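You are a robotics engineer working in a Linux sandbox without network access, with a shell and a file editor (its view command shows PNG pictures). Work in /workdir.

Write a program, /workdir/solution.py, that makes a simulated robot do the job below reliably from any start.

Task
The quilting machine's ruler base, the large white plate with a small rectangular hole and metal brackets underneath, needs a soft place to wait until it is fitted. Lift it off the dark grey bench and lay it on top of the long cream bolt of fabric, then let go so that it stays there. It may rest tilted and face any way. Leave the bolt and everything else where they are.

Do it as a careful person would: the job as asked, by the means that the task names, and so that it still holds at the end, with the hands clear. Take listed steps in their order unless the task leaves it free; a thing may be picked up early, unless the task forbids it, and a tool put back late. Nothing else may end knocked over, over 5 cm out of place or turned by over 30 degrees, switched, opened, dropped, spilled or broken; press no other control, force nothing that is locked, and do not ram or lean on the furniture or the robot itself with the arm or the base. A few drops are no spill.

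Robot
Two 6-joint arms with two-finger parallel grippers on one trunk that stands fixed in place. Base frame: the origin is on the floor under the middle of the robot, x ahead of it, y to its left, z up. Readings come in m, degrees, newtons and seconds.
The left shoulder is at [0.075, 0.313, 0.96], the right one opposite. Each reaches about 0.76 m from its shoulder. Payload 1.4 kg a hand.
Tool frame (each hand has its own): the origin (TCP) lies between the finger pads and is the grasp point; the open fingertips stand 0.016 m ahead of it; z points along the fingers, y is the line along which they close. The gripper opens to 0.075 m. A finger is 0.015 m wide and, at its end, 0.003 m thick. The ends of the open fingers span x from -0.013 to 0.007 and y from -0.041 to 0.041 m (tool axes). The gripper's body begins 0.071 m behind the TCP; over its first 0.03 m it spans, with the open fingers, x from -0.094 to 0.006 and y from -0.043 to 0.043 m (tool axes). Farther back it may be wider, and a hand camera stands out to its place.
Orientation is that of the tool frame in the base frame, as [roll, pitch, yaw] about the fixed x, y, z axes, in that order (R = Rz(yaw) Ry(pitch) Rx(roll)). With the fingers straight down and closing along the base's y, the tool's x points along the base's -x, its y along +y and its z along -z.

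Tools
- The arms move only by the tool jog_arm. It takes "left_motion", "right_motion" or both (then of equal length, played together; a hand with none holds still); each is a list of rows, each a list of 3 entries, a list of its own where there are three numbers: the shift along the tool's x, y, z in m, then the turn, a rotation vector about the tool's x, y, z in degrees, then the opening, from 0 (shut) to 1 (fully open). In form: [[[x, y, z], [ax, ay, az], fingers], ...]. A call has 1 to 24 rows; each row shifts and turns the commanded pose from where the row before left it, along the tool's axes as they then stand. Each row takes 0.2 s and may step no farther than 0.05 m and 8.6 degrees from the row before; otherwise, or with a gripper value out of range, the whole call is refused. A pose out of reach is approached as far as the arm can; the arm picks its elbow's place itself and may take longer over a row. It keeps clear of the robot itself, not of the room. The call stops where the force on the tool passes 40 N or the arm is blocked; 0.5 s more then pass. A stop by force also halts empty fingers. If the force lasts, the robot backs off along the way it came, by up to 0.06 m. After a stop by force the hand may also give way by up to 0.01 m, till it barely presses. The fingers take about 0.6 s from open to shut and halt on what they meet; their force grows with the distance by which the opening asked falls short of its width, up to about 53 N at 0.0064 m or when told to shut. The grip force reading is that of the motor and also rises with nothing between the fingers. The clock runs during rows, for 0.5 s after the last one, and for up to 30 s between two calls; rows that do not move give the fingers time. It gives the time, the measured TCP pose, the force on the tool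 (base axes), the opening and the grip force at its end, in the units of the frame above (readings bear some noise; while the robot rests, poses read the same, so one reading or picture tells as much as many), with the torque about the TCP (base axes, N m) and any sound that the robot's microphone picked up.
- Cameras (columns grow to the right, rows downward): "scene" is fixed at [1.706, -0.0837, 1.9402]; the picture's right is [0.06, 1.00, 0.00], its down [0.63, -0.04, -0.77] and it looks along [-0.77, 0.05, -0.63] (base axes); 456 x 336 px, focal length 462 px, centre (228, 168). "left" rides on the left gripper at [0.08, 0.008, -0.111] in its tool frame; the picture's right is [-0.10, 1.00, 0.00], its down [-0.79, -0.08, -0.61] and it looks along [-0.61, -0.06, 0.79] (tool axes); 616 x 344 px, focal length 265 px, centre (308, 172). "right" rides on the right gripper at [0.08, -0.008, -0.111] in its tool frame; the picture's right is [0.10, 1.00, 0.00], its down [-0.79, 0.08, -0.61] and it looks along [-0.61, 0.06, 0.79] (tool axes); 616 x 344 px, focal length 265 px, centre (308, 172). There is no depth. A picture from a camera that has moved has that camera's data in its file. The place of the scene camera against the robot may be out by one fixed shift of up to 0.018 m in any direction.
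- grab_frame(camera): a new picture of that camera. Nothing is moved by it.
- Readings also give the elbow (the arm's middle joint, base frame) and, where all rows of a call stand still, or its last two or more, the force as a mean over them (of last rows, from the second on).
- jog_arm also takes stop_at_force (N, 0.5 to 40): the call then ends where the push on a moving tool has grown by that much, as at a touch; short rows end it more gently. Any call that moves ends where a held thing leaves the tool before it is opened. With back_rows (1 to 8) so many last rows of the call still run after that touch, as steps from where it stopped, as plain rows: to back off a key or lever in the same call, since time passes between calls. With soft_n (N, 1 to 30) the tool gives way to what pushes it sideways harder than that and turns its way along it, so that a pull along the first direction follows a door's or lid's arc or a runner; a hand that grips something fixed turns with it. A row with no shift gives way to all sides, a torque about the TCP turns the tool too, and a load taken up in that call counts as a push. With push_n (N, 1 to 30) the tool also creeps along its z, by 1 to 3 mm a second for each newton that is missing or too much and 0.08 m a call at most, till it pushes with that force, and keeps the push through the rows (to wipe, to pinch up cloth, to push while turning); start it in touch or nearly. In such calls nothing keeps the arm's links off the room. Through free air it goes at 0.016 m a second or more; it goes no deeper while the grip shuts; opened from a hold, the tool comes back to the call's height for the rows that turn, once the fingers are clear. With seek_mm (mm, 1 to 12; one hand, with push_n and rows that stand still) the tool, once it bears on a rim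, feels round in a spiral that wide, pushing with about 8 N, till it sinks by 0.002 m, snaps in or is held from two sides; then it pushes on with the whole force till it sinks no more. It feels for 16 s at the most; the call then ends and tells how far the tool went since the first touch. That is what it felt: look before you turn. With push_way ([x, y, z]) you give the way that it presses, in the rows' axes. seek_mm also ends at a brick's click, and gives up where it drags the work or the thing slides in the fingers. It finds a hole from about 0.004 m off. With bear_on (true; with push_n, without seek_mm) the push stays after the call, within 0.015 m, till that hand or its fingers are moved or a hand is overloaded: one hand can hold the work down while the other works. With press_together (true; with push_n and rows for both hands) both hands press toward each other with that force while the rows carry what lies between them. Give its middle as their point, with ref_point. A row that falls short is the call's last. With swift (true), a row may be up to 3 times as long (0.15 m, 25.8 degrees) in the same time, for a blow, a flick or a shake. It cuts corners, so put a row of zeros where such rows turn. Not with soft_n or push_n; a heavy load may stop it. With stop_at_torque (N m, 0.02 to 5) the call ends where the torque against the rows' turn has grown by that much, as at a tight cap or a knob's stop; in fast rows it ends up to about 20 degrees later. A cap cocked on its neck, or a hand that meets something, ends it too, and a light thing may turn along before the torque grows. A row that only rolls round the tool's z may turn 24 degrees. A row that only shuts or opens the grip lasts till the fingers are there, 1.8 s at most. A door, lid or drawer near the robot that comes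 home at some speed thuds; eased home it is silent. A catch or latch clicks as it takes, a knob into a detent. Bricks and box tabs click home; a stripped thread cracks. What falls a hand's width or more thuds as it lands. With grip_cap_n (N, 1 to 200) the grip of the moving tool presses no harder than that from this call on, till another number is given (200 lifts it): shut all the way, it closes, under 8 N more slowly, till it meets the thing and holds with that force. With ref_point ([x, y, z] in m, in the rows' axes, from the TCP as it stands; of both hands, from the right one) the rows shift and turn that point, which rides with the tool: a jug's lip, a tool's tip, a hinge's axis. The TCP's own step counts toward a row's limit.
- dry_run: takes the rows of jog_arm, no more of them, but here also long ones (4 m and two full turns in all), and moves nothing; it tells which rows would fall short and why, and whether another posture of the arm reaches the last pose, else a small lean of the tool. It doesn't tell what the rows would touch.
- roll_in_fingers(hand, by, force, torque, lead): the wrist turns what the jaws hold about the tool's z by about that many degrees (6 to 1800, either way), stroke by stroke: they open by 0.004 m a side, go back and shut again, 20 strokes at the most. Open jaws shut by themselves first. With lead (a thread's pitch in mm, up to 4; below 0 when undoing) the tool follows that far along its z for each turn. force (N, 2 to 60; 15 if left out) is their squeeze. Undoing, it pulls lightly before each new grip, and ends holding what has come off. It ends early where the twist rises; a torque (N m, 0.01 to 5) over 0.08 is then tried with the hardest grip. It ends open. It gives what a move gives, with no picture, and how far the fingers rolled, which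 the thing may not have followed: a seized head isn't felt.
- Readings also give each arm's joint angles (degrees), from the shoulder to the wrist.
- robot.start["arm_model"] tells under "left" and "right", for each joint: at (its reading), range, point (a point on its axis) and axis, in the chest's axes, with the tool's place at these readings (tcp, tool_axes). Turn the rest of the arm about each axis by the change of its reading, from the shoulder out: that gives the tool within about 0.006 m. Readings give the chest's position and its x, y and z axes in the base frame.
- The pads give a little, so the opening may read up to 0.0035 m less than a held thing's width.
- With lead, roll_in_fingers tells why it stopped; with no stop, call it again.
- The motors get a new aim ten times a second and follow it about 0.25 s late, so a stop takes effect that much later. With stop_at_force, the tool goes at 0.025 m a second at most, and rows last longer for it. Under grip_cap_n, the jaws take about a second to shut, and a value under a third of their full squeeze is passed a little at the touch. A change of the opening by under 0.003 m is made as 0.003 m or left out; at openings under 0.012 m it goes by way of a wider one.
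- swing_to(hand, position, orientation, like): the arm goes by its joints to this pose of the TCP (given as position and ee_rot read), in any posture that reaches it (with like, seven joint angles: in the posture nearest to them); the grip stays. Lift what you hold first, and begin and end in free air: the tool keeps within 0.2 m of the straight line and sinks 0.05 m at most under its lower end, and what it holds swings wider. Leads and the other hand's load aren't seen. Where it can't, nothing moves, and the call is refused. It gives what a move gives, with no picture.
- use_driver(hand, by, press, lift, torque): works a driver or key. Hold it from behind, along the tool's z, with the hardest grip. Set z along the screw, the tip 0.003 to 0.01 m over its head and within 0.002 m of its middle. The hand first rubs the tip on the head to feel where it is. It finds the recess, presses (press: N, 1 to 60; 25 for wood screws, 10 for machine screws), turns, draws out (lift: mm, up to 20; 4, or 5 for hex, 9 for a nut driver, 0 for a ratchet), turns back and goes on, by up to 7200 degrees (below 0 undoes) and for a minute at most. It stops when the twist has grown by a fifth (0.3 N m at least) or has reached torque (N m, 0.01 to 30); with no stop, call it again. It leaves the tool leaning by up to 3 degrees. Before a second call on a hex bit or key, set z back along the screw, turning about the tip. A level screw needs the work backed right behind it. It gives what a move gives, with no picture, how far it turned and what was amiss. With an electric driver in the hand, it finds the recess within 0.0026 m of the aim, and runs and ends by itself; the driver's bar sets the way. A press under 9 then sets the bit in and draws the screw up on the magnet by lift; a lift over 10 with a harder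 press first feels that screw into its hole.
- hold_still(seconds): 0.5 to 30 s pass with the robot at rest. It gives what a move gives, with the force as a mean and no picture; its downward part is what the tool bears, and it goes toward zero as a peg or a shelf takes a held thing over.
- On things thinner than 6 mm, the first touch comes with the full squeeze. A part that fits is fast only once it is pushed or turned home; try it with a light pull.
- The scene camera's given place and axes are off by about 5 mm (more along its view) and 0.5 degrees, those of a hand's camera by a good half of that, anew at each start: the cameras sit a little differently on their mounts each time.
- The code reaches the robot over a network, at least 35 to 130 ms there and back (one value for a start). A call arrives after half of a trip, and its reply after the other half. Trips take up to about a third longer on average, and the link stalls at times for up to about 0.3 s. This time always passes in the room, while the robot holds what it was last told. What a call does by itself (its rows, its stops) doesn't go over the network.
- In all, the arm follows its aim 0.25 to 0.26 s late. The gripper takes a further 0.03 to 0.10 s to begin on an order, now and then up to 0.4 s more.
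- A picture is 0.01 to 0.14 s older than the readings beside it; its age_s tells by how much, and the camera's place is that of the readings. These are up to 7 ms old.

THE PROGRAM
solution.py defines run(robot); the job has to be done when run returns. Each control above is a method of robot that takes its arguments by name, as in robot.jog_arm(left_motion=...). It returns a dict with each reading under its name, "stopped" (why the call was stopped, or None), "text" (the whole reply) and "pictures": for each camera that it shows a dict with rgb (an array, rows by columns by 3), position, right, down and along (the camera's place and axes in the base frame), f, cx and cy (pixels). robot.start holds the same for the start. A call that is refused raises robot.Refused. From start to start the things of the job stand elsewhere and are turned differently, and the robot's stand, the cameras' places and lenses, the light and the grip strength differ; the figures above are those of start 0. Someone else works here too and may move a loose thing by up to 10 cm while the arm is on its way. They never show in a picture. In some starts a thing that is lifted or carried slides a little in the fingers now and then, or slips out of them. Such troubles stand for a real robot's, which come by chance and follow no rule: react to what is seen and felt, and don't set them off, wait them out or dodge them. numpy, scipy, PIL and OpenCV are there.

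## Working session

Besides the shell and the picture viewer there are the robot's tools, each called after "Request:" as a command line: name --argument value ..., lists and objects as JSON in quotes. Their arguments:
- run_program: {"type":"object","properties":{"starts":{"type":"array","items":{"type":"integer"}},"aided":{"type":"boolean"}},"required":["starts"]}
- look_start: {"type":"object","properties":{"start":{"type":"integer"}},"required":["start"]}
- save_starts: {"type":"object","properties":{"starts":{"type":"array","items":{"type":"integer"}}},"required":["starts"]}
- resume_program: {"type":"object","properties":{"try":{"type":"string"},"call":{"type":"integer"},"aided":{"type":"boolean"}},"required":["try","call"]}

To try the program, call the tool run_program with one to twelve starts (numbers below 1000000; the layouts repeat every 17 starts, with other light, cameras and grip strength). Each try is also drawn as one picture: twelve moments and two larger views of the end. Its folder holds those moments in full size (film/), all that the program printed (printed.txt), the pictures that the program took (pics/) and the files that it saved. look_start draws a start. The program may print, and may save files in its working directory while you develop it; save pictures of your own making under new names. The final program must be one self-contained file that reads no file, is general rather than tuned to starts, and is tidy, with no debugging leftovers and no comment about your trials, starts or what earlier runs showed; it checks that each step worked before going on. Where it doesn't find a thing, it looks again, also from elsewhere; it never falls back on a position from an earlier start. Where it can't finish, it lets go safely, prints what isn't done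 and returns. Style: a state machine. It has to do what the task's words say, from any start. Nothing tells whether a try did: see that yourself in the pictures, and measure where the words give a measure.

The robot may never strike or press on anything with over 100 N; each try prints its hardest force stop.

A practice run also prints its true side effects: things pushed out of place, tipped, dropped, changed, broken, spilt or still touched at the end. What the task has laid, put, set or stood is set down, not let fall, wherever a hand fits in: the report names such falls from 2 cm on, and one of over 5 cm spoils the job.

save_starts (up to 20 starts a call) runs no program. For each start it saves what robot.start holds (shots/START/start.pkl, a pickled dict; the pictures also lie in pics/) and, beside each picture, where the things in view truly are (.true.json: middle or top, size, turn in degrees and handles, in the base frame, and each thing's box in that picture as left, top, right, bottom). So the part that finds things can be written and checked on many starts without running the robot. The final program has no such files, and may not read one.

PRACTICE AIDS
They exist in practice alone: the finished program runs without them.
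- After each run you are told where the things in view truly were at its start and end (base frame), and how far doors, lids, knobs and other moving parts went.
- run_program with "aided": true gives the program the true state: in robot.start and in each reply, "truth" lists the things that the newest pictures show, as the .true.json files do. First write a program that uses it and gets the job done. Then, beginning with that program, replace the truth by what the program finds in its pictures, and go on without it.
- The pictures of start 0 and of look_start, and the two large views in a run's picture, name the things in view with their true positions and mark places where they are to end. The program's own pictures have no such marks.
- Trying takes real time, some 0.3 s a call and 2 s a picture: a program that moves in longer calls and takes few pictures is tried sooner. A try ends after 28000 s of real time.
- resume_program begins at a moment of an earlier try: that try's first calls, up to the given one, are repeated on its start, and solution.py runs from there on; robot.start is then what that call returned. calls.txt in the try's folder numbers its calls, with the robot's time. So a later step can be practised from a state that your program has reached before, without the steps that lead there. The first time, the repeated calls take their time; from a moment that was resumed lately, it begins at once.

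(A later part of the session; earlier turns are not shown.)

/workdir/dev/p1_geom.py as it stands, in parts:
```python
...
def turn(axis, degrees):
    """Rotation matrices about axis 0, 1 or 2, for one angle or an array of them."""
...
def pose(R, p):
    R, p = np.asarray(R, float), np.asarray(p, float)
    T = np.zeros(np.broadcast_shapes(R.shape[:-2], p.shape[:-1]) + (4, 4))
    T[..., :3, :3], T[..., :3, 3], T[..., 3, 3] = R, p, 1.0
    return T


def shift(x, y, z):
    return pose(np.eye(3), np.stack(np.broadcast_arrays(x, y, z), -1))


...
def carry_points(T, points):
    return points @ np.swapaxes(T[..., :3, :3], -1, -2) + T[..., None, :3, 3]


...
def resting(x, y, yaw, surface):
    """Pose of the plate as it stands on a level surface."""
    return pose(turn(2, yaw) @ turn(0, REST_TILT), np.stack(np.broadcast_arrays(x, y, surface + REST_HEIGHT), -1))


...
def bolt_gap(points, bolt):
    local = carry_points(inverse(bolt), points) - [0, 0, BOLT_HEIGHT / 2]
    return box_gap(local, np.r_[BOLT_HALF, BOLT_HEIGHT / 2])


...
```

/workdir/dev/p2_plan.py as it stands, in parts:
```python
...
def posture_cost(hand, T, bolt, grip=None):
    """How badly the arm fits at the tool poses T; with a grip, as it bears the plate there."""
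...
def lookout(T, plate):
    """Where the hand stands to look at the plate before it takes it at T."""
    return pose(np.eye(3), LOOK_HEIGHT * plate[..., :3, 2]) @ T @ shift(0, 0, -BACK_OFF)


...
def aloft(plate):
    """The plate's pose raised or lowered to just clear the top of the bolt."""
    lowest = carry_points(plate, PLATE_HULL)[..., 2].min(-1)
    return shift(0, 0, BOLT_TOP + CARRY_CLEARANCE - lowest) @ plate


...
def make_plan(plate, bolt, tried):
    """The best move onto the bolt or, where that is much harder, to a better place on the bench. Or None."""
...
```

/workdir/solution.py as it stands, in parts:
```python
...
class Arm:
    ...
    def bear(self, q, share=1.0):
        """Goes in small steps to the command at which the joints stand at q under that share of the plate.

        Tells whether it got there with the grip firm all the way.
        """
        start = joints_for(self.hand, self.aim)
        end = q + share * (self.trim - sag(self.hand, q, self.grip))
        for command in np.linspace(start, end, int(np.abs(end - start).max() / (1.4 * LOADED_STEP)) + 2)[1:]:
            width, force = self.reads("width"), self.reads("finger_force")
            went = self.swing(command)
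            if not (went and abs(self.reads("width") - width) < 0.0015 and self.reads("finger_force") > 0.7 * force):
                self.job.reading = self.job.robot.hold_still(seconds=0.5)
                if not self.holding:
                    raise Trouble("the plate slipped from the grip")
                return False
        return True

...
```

Request:
run_program --starts '[5002,5013,5014,5015,5016,5017,5018,5019,5020,5021,5022,5023]'

```text
start 5002: the simulator could not run this start; take another

start 5013: the program ran to its end; ended at 77 s after 77 calls; force stops 0; side effects: none; picture: runs/032_start5013/film.png
truly, at the start (base frame, m): ruler base middle [0.528, 0.263, 0.974], turned 3.0 degrees; fabric bolt middle [0.621, -0.195, 0.967], turned 82.0 degrees; left bench drawer middle [0.525, 0.474, 0.847], slid to 0.0 (shut 0.0, open 0.34); right bench drawer middle [0.525, -0.094, 0.847], slid to 0.0 (shut 0.0, open 0.34)
truly, at the end (base frame, m): ruler base middle [0.624, -0.185, 1.017], turned -9.0 degrees; fabric bolt middle [0.621, -0.195, 0.966], turned 82.0 degrees
truly, parts that move: left bench drawer slides from 0 (shut) to 340 (open) mm: 0 at the start, 0 to 0 on the way, 0 at the end; right bench drawer slides from 0 (shut) to 340 (open) mm: 0 at the start, 0 to 0 on the way, 0 at the end; knurled clamp knob turns from 0 (shut) to 1584 (open) degrees: 0 at the start, 0 to 0 on the way, 0 at the end
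Done: the ruler base lies on the bolt.

start 5014: the program ran to its end; ended at 94 s after 97 calls; force stops 0; side effects: none; picture: runs/032_start5014/film.png
truly, at the start (base frame, m): ruler base middle [0.528, 0.263, 0.974], turned 3.0 degrees; fabric bolt middle [0.628, -0.203, 0.967], turned 138.0 degrees; knurled clamp knob middle [0.475, 0.305, 0.958], turned to 0.0 degrees (shut 0.0, open 1584.0); clamp bracket middle [0.478, 0.29, 1.001], slid to 0.0 (shut -0.002, open 0.0); left bench drawer middle [0.525, 0.474, 0.847], slid to 0.0 (shut 0.0, open 0.34); hex key middle [0.65, 0.45, 0.947], turned -80.0 degrees; terry wiping pad middle [0.65, 0.59, 0.956]
truly, at the end (base frame, m): ruler base middle [0.606, -0.176, 1.016], turned 26.0 degrees; fabric bolt middle [0.628, -0.203, 0.966], turned 137.0 degrees
truly, parts that move: knurled clamp knob turns from 0 (shut) to 1584 (open) degrees: 0 at the start, 0 to 0.3 on the way, 0.3 at the end; clamp bracket slides from -2 (shut) to 0 (open) mm: 0 at the start, 0 to 0 on the way, 0 at the end; left bench drawer slides from 0 (shut) to 340 (open) mm: 0 at the start, 0 to 0 on the way, 0 at the end; right bench drawer slides from 0 (shut) to 340 (open) mm: 0 at the start, 0 to 0 on the way, 0 at the end
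Done: the ruler base lies on the bolt.

start 5015: the program ran to its end; ended at 90 s after 102 calls; force stops 0; side effects: none; picture: runs/032_start5015/film.png
truly, at the start (base frame, m): ruler base middle [0.528, 0.263, 0.974], turned 3.0 degrees; fabric bolt middle [0.647, -0.126, 0.967], turned 153.0 degrees; clamp bracket middle [0.478, 0.29, 1.001], slid to 0.0 (shut -0.002, open 0.0); left bench drawer middle [0.525, 0.474, 0.847], slid to 0.0 (shut 0.0, open 0.34); hex key middle [0.65, 0.45, 0.947], turned -80.0 degrees; terry wiping pad middle [0.65, 0.59, 0.956]
truly, at the end (base frame, m): ruler base middle [0.639, -0.117, 1.016], turned 31.0 degrees; fabric bolt middle [0.647, -0.126, 0.966], turned 153.0 degrees
truly, parts that move: clamp bracket slides from -2 (shut) to 0 (open) mm: 0 at the start, 0 to 0 on the way, 0 at the end; left bench drawer slides from 0 (shut) to 340 (open) mm: 0 at the start, 0 to 0 on the way, 0 at the end; knurled clamp knob turns from 0 (shut) to 1584 (open) degrees: 0 at the start, 0 to 0 on the way, 0 at the end
Done: the ruler base lies on the bolt.

start 5016: the program ran to its end; ended at 90 s after 102 calls; force stops 0; side effects: none; picture: runs/032_start5016/film.png
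truly, at the start (base frame, m): ruler base middle [0.528, 0.263, 0.974], turned 3.0 degrees; fabric bolt middle [0.586, -0.223, 0.967], turned 114.0 degrees; clamp bracket middle [0.478, 0.29, 1.001], slid to 0.0 (shut -0.002, open 0.0); left bench drawer middle [0.525, 0.474, 0.847], slid to 0.0 (shut 0.0, open 0.34); hex key middle [0.65, 0.45, 0.947], turned -80.0 degrees; terry wiping pad middle [0.65, 0.59, 0.956]
truly, at the end (base frame, m): ruler base middle [0.578, -0.211, 1.017], turned 22.0 degrees; fabric bolt middle [0.586, -0.223, 0.966], turned 114.0 degrees; clamp bracket middle [0.521, -0.202, 1.043], slid to 0.0 (shut -0.002, open 0.0); knurled clamp knob middle [0.513, -0.189, 1.0], turned to 0.2 degrees (shut 0.0, open 1584.0)
truly, parts that move: clamp bracket slides from -2 (shut) to 0 (open) mm: 0 at the start, 0 to 0 on the way, 0 at the end; left bench drawer slides from 0 (shut) to 340 (open) mm: 0 at the start, 0 to 0 on the way, 0 at the end; knurled clamp knob turns from 0 (shut) to 1584 (open) degrees: 0 at the start, 0 to 0.2 on the way, 0.2 at the end; right bench drawer slides from 0 (shut) to 340 (open) mm: 0 at the start, 0 to 0 on the way, 0 at the end
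Done: the ruler base lies on the bolt.

start 5017: the program ran to its end; ended at 97 s after 102 calls; force stops 0; side effects: none; picture: runs/032_start5017/film.png
truly, at the start (base frame, m): ruler base middle [0.528, 0.263, 0.974], turned 3.0 degrees; fabric bolt middle [0.622, -0.188, 0.967], turned -18.0 degrees; knurled clamp knob middle [0.475, 0.305, 0.958], turned to 0.0 degrees (shut 0.0, open 1584.0); clamp bracket middle [0.478, 0.29, 1.001], slid to 0.0 (shut -0.002, open 0.0); left bench drawer middle [0.525, 0.474, 0.847], slid to 0.0 (shut 0.0, open 0.34); hex key middle [0.65, 0.45, 0.947], turned -80.0 degrees; terry wiping pad middle [0.65, 0.59, 0.956]
truly, at the end (base frame, m): ruler base middle [0.613, -0.177, 1.016], turned 26.0 degrees; fabric bolt middle [0.622, -0.188, 0.966], turned -18.0 degrees; clamp bracket middle [0.557, -0.171, 1.043], slid to -0.0 (shut -0.002, open 0.0)
truly, parts that move: knurled clamp knob turns from 0 (shut) to 1584 (open) degrees: 0 at the start, 0 to 1 on the way, 0.6 at the end; clamp bracket slides from -2 (shut) to 0 (open) mm: 0 at the start, 0 to 0 on the way, -0 at the end; left bench drawer slides from 0 (shut) to 340 (open) mm: 0 at the start, 0 to 0 on the way, 0 at the end
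Done: the ruler base lies on the bolt.

start 5018: the program ran to its end; ended at 97 s after 104 calls; force stops 0; side effects: none; picture: runs/032_start5018/film.png
truly, at the start (base frame, m): ruler base middle [0.528, 0.263, 0.974], turned 3.0 degrees; fabric bolt middle [0.709, -0.194, 0.967], turned 144.0 degrees; clamp bracket middle [0.478, 0.29, 1.001], slid to 0.0 (shut -0.002, open 0.0); left bench drawer middle [0.525, 0.474, 0.847], slid to 0.0 (shut 0.0, open 0.34); hex key middle [0.65, 0.45, 0.947], turned -80.0 degrees; terry wiping pad middle [0.65, 0.59, 0.956]
truly, at the end (base frame, m): ruler base middle [0.651, -0.145, 1.016], turned 27.0 degrees; fabric bolt middle [0.709, -0.194, 0.966], turned 144.0 degrees
truly, parts that move: clamp bracket slides from -2 (shut) to 0 (open) mm: 0 at the start, -0.1 to 0 on the way, 0 at the end; left bench drawer slides from 0 (shut) to 340 (open) mm: 0 at the start, 0 to 0 on the way, 0 at the end; knurled clamp knob turns from 0 (shut) to 1584 (open) degrees: 0 at the start, 0 to 0 on the way, 0 at the end
Done: the ruler base lies on the bolt.

start 5019: the program ran to its end; ended at 76 s after 82 calls; force stops 0; side effects: none; picture: runs/032_start5019/film.png
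truly, at the start (base frame, m): ruler base middle [0.536, 0.265, 0.974], turned 1.0 degrees; fabric bolt middle [0.592, -0.216, 0.967], turned -156.0 degrees; clamp bracket middle [0.487, 0.294, 1.001], slid to 0.0 (shut -0.002, open 0.0); left bench drawer middle [0.525, 0.474, 0.847], slid to 0.0 (shut 0.0, open 0.34); hex key middle [0.65, 0.45, 0.947], turned -80.0 degrees; right bench drawer middle [0.525, -0.094, 0.847], slid to 0.0 (shut 0.0, open 0.34)
truly, at the end (base frame, m): ruler base middle [0.585, -0.216, 1.017], turned -41.0 degrees; fabric bolt middle [0.592, -0.216, 0.966], turned -156.0 degrees
truly, parts that move: clamp bracket slides from -2 (shut) to 0 (open) mm: 0 at the start, 0 to 0.1 on the way, 0 at the end; left bench drawer slides from 0 (shut) to 340 (open) mm: 0 at the start, 0 to 0 on the way, 0 at the end; right bench drawer slides from 0 (shut) to 340 (open) mm: 0 at the start, 0 to 0 on the way, 0 at the end; knurled clamp knob turns from 0 (shut) to 1584 (open) degrees: 0 at the start, 0 to 0 on the way, 0 at the end
Done: the ruler base lies on the bolt.

start 5020: the program ran to its end; ended at 96 s after 97 calls; force stops 0; side effects: none; picture: runs/032_start5020/film.png
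truly, at the start (base frame, m): ruler base middle [0.578, 0.263, 0.974], turned 3.0 degrees; fabric bolt middle [0.767, -0.182, 0.967], turned 154.0 degrees; knurled clamp knob middle [0.525, 0.305, 0.958], turned to 0.0 degrees (shut 0.0, open 1584.0); left bench drawer middle [0.575, 0.474, 0.847], slid to 0.0 (shut 0.0, open 0.34)
truly, at the end (base frame, m): ruler base middle [0.702, -0.141, 1.016], turned 27.0 degrees; fabric bolt middle [0.767, -0.182, 0.966], turned 154.0 degrees
truly, parts that move: knurled clamp knob turns from 0 (shut) to 1584 (open) degrees: 0 at the start, 0 to 0.8 on the way, 0.7 at the end; left bench drawer slides from 0 (shut) to 340 (open) mm: 0 at the start, 0 to 0 on the way, 0 at the end; right bench drawer slides from 0 (shut) to 340 (open) mm: 0 at the start, 0 to 0 on the way, 0 at the end
Done: the ruler base lies on the bolt.

start 5021: the program ran to its end; ended at 85 s after 95 calls; force stops 0; side effects: none; picture: runs/032_start5021/film.png
truly, at the start (base frame, m): ruler base middle [0.578, 0.263, 0.974], turned 3.0 degrees; fabric bolt middle [0.688, -0.178, 0.967], turned -99.0 degrees; clamp bracket middle [0.528, 0.29, 1.001], slid to 0.0 (shut -0.002, open 0.0); knurled clamp knob middle [0.525, 0.305, 0.958], turned to 0.0 degrees (shut 0.0, open 1584.0); left bench drawer middle [0.575, 0.474, 0.847], slid to 0.0 (shut 0.0, open 0.34); hex key middle [0.7, 0.45, 0.947], turned -80.0 degrees
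truly, at the end (base frame, m): ruler base middle [0.693, -0.161, 1.017], turned -9.0 degrees; fabric bolt middle [0.688, -0.178, 0.966], turned -99.0 degrees
truly, parts that move: clamp bracket slides from -2 (shut) to 0 (open) mm: 0 at the start, 0 to 0 on the way, 0 at the end; knurled clamp knob turns from 0 (shut) to 1584 (open) degrees: 0 at the start, 0 to 0 on the way, 0 at the end; left bench drawer slides from 0 (shut) to 340 (open) mm: 0 at the start, 0 to 0 on the way, 0 at the end
Done: the ruler base lies on the bolt.

start 5022: the program ran to its end; ended at 187 s after 203 calls; force stops 0; side effects: none; picture: runs/032_start5022/film.png
truly, at the start (base frame, m): ruler base middle [0.578, 0.213, 0.974], turned 3.0 degrees; fabric bolt middle [0.798, -0.216, 0.967], turned 22.0 degrees; clamp bracket middle [0.528, 0.24, 1.001], slid to 0.0 (shut -0.002, open 0.0); knurled clamp knob middle [0.525, 0.255, 0.958], turned to 0.0 degrees (shut 0.0, open 1584.0); left bench drawer middle [0.575, 0.424, 0.847], slid to 0.0 (shut 0.0, open 0.34)
truly, at the end (base frame, m): ruler base middle [0.778, -0.216, 1.016], turned 70.0 degrees; fabric bolt middle [0.798, -0.216, 0.966], turned 22.0 degrees
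truly, parts that move: clamp bracket slides from -2 (shut) to 0 (open) mm: 0 at the start, -0.1 to 0 on the way, 0 at the end; knurled clamp knob turns from 0 (shut) to 1584 (open) degrees: 0 at the start, 0 to 0 on the way, 0 at the end; left bench drawer slides from 0 (shut) to 340 (open) mm: 0 at the start, 0 to 0 on the way, 0 at the end; right bench drawer slides from 0 (shut) to 340 (open) mm: 0 at the start, 0 to 0 on the way, 0 at the end
Done: the ruler base lies on the bolt.

start 5023: the program ran to its end; ended at 91 s after 92 calls; force stops 0; side effects: none; picture: runs/032_start5023/film.png
truly, at the start (base frame, m): ruler base middle [0.528, 0.263, 0.974], turned 3.0 degrees; fabric bolt middle [0.694, -0.083, 0.967], turned 11.0 degrees; knurled clamp knob middle [0.475, 0.305, 0.958], turned to 0.0 degrees (shut 0.0, open 1584.0); clamp bracket middle [0.478, 0.29, 1.001], slid to 0.0 (shut -0.002, open 0.0); left bench drawer middle [0.525, 0.474, 0.847], slid to 0.0 (shut 0.0, open 0.34); hex key middle [0.65, 0.45, 0.947], turned -80.0 degrees; terry wiping pad middle [0.65, 0.59, 0.956]
truly, at the end (base frame, m): ruler base middle [0.669, -0.088, 1.017], turned -55.0 degrees; fabric bolt middle [0.694, -0.083, 0.966], turned 11.0 degrees
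truly, parts that move: knurled clamp knob turns from 0 (shut) to 1584 (open) degrees: 0 at the start, 0 to 0 on the way, 0 at the end; clamp bracket slides from -2 (shut) to 0 (open) mm: 0 at the start, 0 to 0.1 on the way, 0 at the end; left bench drawer slides from 0 (shut) to 340 (open) mm: 0 at the start, 0 to 0 on the way, 0 at the end
Done: the ruler base lies on the bolt.
```

```bash
cd /workdir && python3 - <<'E'
import glob,os,re
from PIL import Image, ImageDraw
ims=[]
for d in sorted(glob.glob('runs/03[12]_start5*')):
    if not os.path.exists(d+'/calls.txt') or not glob.glob(d+'/film/11_*'): print(d,'no run'); continue
    calls=[l.split()[-1] for l in open(d+'/calls.txt')]
    same=open(d+'/solution.py').read()==open('solution.py').read()
    print(d, 'calls',len(calls),'hold_still',calls.count('hold_still'),'same file',same, repr(open(d+'/printed.txt').read()))
    im=Image.open(glob.glob(d+'/film/11_*')[0]).convert('RGB'); im=im.resize((320,int(320*im.height/im.width)))
    ImageDraw.Draw(im).text((3,3),d[-4:],fill=(255,255,0)); ims.append(im)
w,h=ims[0].size
S=Image.new('RGB',(w*5,h*5))
for k,im in enumerate(ims): S.paste(im,((k%5)*w,(k//5)*h))
S.save('dev/ends_031_032.png'); print(S.size)
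E
python3 - <<'E'
import numpy as np
# true end positions (plate x,y | bolt x,y,yaw) as reported
D={5000:(.575,-.17,.622,-.188,-18),5001:(.649,-.145,.709,-.194,144),5003:(.703,-.138,.767,-.182,154),5004:(.692,-.169,.688,-.178,-99),5005:(.788,-.22,.798,-.216,22),5006:(.67,-.083,.694,-.083,11),5007:(.67,-.237,.693,-.229,26),5008:(.71,-.068,.757,-.098,-29),5009:(.645,-.123,.708,-.162,148),5010:(.625,-.148,.65,-.173,-37),5011:(.712,-.154,.717,-.168,-73),5012:(.682,-.175,.723,-.237,132),5013:(.624,-.185,.621,-.195,82),5014:(.606,-.176,.628,-.203,137),5015:(.639,-.117,.647,-.126,153),5016:(.578,-.211,.586,-.223,114),5017:(.613,-.177,.622,-.188,-18),5018:(.651,-.145,.709,-.194,144),5019:(.585,-.216,.592,-.216,-156),5020:(.702,-.141,.767,-.182,154),5021:(.693,-.161,.688,-.178,-99),5022:(.778,-.216,.798,-.216,22),5023:(.669,-.088,.694,-.083,11)}
o=[]
for k,(x,y,bx,by,a) in D.items():
    a=np.radians(a); d=np.array([x-bx,y-by]); o.append((abs(d@[np.cos(a),np.sin(a)]),abs(d@[-np.sin(a),np.cos(a)])))
print('max along / across bolt (m):',np.max(o,0).round(3),'half sizes 0.28 / 0.095')
E
```

```text
runs/031_start5000 calls 103 hold_still 0 same file True 'Done: the ruler base lies on the bolt.\n'
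runs/031_start5001 calls 96 hold_still 0 same file True 'Done: the ruler base lies on the bolt.\n'
runs/031_start5003 calls 96 hold_still 0 same file True 'Done: the ruler base lies on the bolt.\n'
runs/031_start5004 calls 76 hold_still 0 same file True 'Done: the ruler base lies on the bolt.\n'
runs/031_start5005 calls 207 hold_still 2 same file True 'Done: the ruler base lies on the bolt.\n'
runs/031_start5006 calls 87 hold_still 2 same file True 'Done: the ruler base lies on the bolt.\n'
runs/031_start5007 calls 96 hold_still 0 same file True 'Done: the ruler base lies on the bolt.\n'
runs/031_start5008 calls 96 hold_still 0 same file True 'Done: the ruler base lies on the bolt.\n'
runs/031_start5009 calls 101 hold_still 0 same file True 'Done: the ruler base lies on the bolt.\n'
runs/031_start5010 calls 100 hold_still 0 same file True 'Done: the ruler base lies on the bolt.\n'
runs/031_start5011 calls 87 hold_still 0 same file True 'Done: the ruler base lies on the bolt.\n'
runs/031_start5012 calls 88 hold_still 0 same file True 'Done: the ruler base lies on the bolt.\n'
runs/032_start5013 calls 77 hold_still 0 same file True 'Done: the ruler base lies on the bolt.\n'
runs/032_start5014 calls 97 hold_still 0 same file True 'Done: the ruler base lies on the bolt.\n'
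runs/032_start5015 calls 102 hold_still 0 same file True 'Done: the ruler base lies on the bolt.\n'
runs/032_start5016 calls 102 hold_still 0 same file True 'Done: the ruler base lies on the bolt.\n'
runs/032_start5017 calls 102 hold_still 0 same file True 'Done: the ruler base lies on the bolt.\n'
runs/032_start5018 calls 104 hold_still 1 same file True 'Done: the ruler base lies on the bolt.\n'
runs/032_start5019 calls 82 hold_still 0 same file True 'Done: the ruler base lies on the bolt.\n'
runs/032_start5020 calls 97 hold_still 0 same file True 'Done: the ruler base lies on the bolt.\n'
runs/032_start5021 calls 95 hold_still 2 same file True 'Done: the ruler base lies on the bolt.\n'
runs/032_start5022 calls 203 hold_still 2 same file True 'Done: the ruler base lies on the bolt.\n'
runs/032_start5023 calls 92 hold_still 0 same file True 'Done: the ruler base lies on the bolt.\n'
(1600, 1000)
max along / across bolt (m): [0.077 0.011] half sizes 0.28 / 0.095
```

View /workdir/dev/ends_031_032.png

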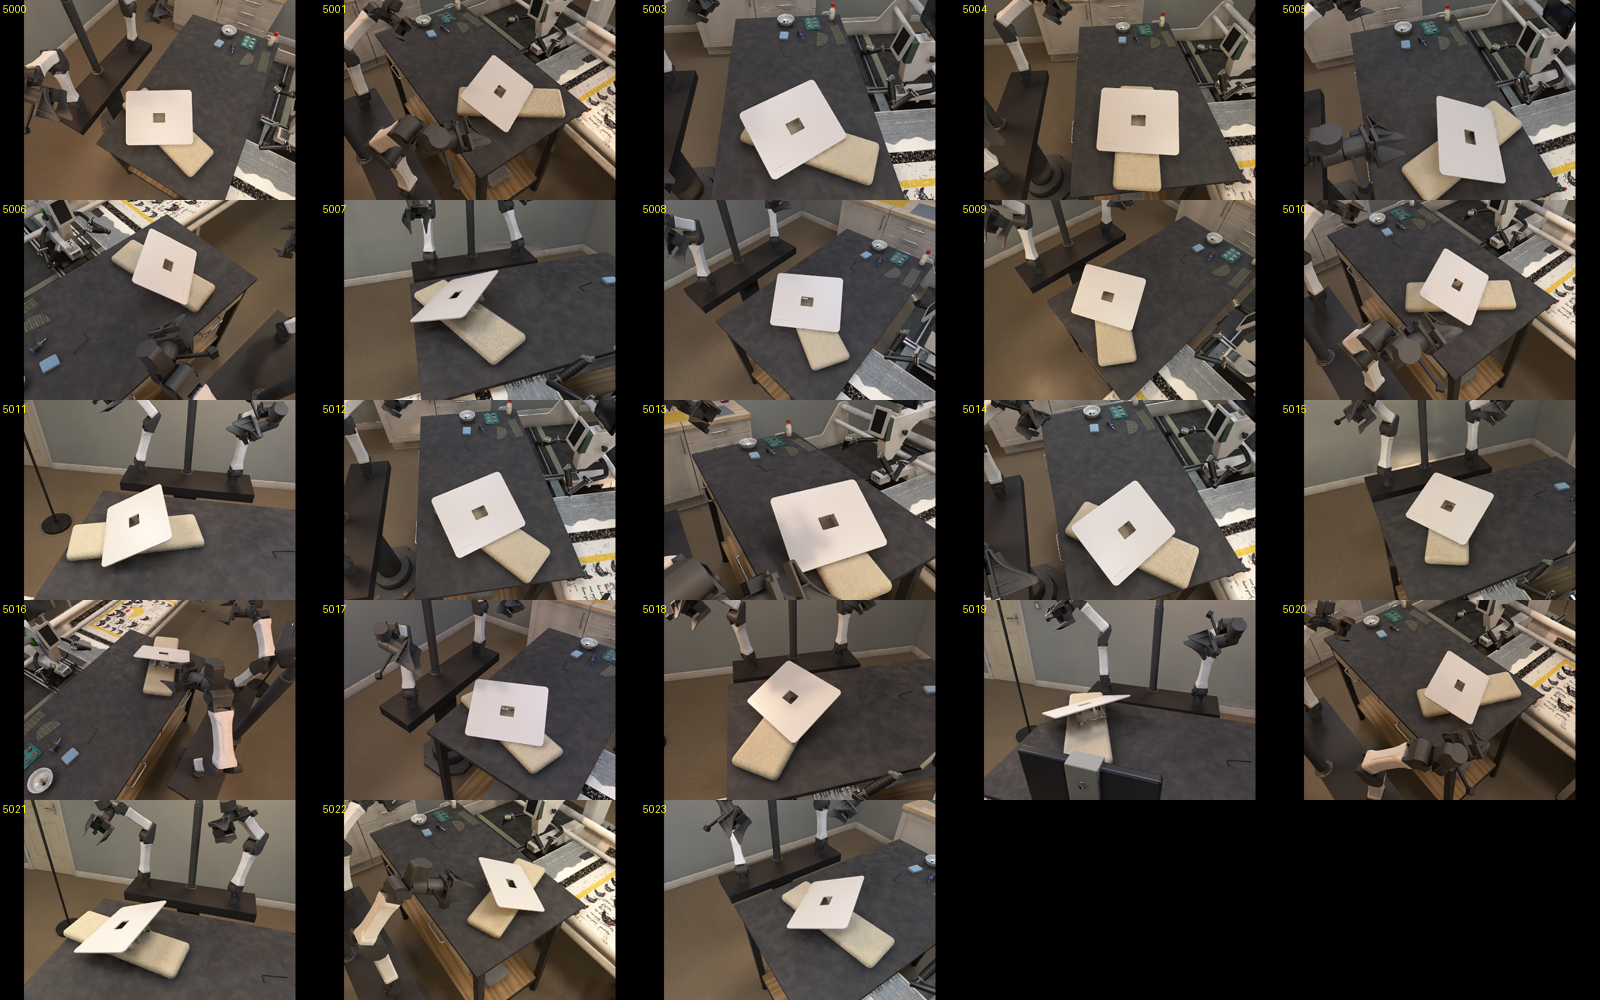

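```bash
cd /workdir && cat dev/push.py | head -60; cat > dev/push2.py <<'E'
import sys; sys.path.insert(0,'/workdir')
import numpy as np, solution as S
L=[(.528,.263,3,.622,-.188,-18),(.528,.263,3,.709,-.194,144),(.578,.263,3,.767,-.182,154),(.578,.263,3,.688,-.178,-99),(.578,.213,3,.798,-.216,22),(.528,.263,3,.694,-.083,11),(.528,.263,3,.693,-.229,26),(.578,.269,0,.757,-.098,-29),(.578,.313,3,.708,-.162,148),(.528,.218,0,.65,-.173,-37),(.577,.267,3,.717,-.168,-73),(.578,.213,3,.723,-.237,132),(.528,.263,3,.621,-.195,82),(.528,.263,3,.628,-.203,138),(.528,.263,3,.647,-.126,153),(.528,.263,3,.586,-.223,114),(.536,.265,1,.592,-.216,-156)]
rng=np.random.default_rng(1)
for what in ('plate','bolt'):
    bad=[];n=0
    for k in range(102):
        x,y,a,bx,by,ba=L[k%17]
        r=rng.uniform(.04,.1);t=rng.uniform(0,2*np.pi);da=rng.uniform(-15,15)
        if what=='plate': x+=r*np.cos(t);y+=r*np.sin(t);a+=da
        else: bx+=r*np.cos(t);by+=r*np.sin(t);ba+=da
        P=S.resting(x,y,a,S.BENCH_Z);B=S.pose(S.turn(2,ba),[bx,by,S.BENCH_Z])
        if S.bolt_gap(S.carry_points(P,S.PLATE_HULL),B).min()<0: continue
        n+=1
        if S.make_plan(P,B,[]) is None: bad.append(np.round([x,y,a,bx,by,ba],3).tolist())
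    print(what,len(bad),'of',n); [print('  ',b) for b in bad]
E
time python3 dev/push2.py
```

```text
import sys,re,glob,numpy as np
for d in sorted(sum((glob.glob(f'runs/{a}*') for a in sys.argv[1:]),[])):
    try: L=open(d+'/log.txt').read().split('\n')
    except OSError: continue
    state=None; looks=[]; plan=None; al=None
    for l in L:
        if re.match(r'[a-z_]+ t=',l):
            if state=='take' and len(looks)>1:
                a,b=looks[:2]
                print(d[5:],plan,'push mm %.0f yaw %.1f'%(1000*np.linalg.norm(b[:2]-a[:2]),b[2]-a[2]),'align',al,'w',w)
            state=l.split()[0]; looks=[]
        elif ' look ' in l:
            m=re.search(r'\| \[(.*?)\] yaw (\S+)',l); p=[float(x) for x in m[1].split()]; looks.append(np.array([p[0],p[1],float(m[2])]))
        elif l.startswith('   plan') and state=='prepare':
            m=re.search(r'plan (\S+).*grip (\[.*?\]) hd (\S+)',l); plan=m and (m[1][0],m[2],m[3])
        elif 'align q' in l and state=='approach': al=l.split('align')[1]
        elif l.startswith('      jog'): w=re.search(r' w (\S+ \S+)',l)[1]
plate 10 of 91
   [0.458, 0.258, 10.591, 0.586, -0.223, 114.0]
   [0.47, 0.247, -6.111, 0.709, -0.194, 144.0]
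   [0.447, 0.263, -9.687, 0.621, -0.195, 82.0]
   [0.443, 0.249, -7.529, 0.586, -0.223, 114.0]
   [0.456, 0.322, -5.143, 0.592, -0.216, -156.0]
   [0.449, 0.248, -8.722, 0.65, -0.173, -37.0]
   [0.466, 0.214, -10.979, 0.586, -0.223, 114.0]
   [0.447, 0.308, -9.539, 0.693, -0.229, 26.0]
   [0.474, 0.245, 4.722, 0.586, -0.223, 114.0]
   [0.474, 0.297, 3.271, 0.592, -0.216, -156.0]
bolt 0 of 88
real	2m11.058s
user	2m3.652s
sys	0m7.505s
```

```bash
cd /workdir && cat > dev/push3.py <<'E'
import sys; sys.path.insert(0,'/workdir')
import numpy as np, solution as S
bad=[[0.458,0.258,10.591,0.586,-0.223,114.0],[0.47,0.247,-6.111,0.709,-0.194,144.0],[0.447,0.263,-9.687,0.621,-0.195,82.0],[0.443,0.249,-7.529,0.586,-0.223,114.0],[0.456,0.322,-5.143,0.592,-0.216,-156.0],[0.449,0.248,-8.722,0.65,-0.173,-37.0],[0.466,0.214,-10.979,0.586,-0.223,114.0],[0.447,0.308,-9.539,0.693,-0.229,26.0],[0.474,0.245,4.722,0.586,-0.223,114.0],[0.474,0.297,3.271,0.592,-0.216,-156.0]]
for x,y,a,bx,by,ba in bad:
    P=S.resting(x,y,a,S.BENCH_Z);B=S.pose(S.turn(2,ba),[bx,by,S.BENCH_Z])
    out=[]
    for h in S.HANDS:
        T=P@S.GRIPS
        at=np.isfinite(S.posture_cost(h,T,B)); up=np.isfinite(S.posture_cost(h,S.aloft(P)@S.GRIPS,B,S.GRIPS))
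        b10=np.isfinite(S.posture_cost(h,T@S.shift(0,0,-.10),B)); b8=np.isfinite(S.posture_cost(h,T@S.shift(0,0,-.08),B))
        lk=np.isfinite(S.posture_cost(h,S.lookout(T,P),B))
        out.append(f"{h[0]}: at {at.sum()} +up {(at&up).sum()} +b8 {(at&up&b8).sum()} +b10 {(at&up&b10).sum()} +look {(at&up&b10&lk).sum()}")
    print(x,y,a,' | '.join(out))
E
python3 dev/push3.py
```

```text
0.458 0.258 10.591 l: at 26 +up 24 +b8 0 +b10 0 +look 0 | r: at 8 +up 4 +b8 1 +b10 0 +look 0
0.47 0.247 -6.111 l: at 28 +up 17 +b8 10 +b10 0 +look 0 | r: at 0 +up 0 +b8 0 +b10 0 +look 0
0.447 0.263 -9.687 l: at 23 +up 12 +b8 0 +b10 0 +look 0 | r: at 0 +up 0 +b8 0 +b10 0 +look 0
0.443 0.249 -7.529 l: at 23 +up 11 +b8 0 +b10 0 +look 0 | r: at 0 +up 0 +b8 0 +b10 0 +look 0
0.456 0.322 -5.143 l: at 23 +up 14 +b8 0 +b10 0 +look 0 | r: at 0 +up 0 +b8 0 +b10 0 +look 0
0.449 0.248 -8.722 l: at 25 +up 13 +b8 0 +b10 0 +look 0 | r: at 0 +up 0 +b8 0 +b10 0 +look 0
0.466 0.214 -10.979 l: at 28 +up 17 +b8 10 +b10 0 +look 0 | r: at 0 +up 0 +b8 0 +b10 0 +look 0
0.447 0.308 -9.539 l: at 21 +up 14 +b8 0 +b10 0 +look 0 | r: at 0 +up 0 +b8 0 +b10 0 +look 0
0.474 0.245 4.722 l: at 28 +up 24 +b8 14 +b10 0 +look 0 | r: at 4 +up 1 +b8 0 +b10 0 +look 0
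0.474 0.297 3.271 l: at 27 +up 20 +b8 12 +b10 0 +look 0 | r: at 0 +up 0 +b8 0 +b10 0 +look 0
```

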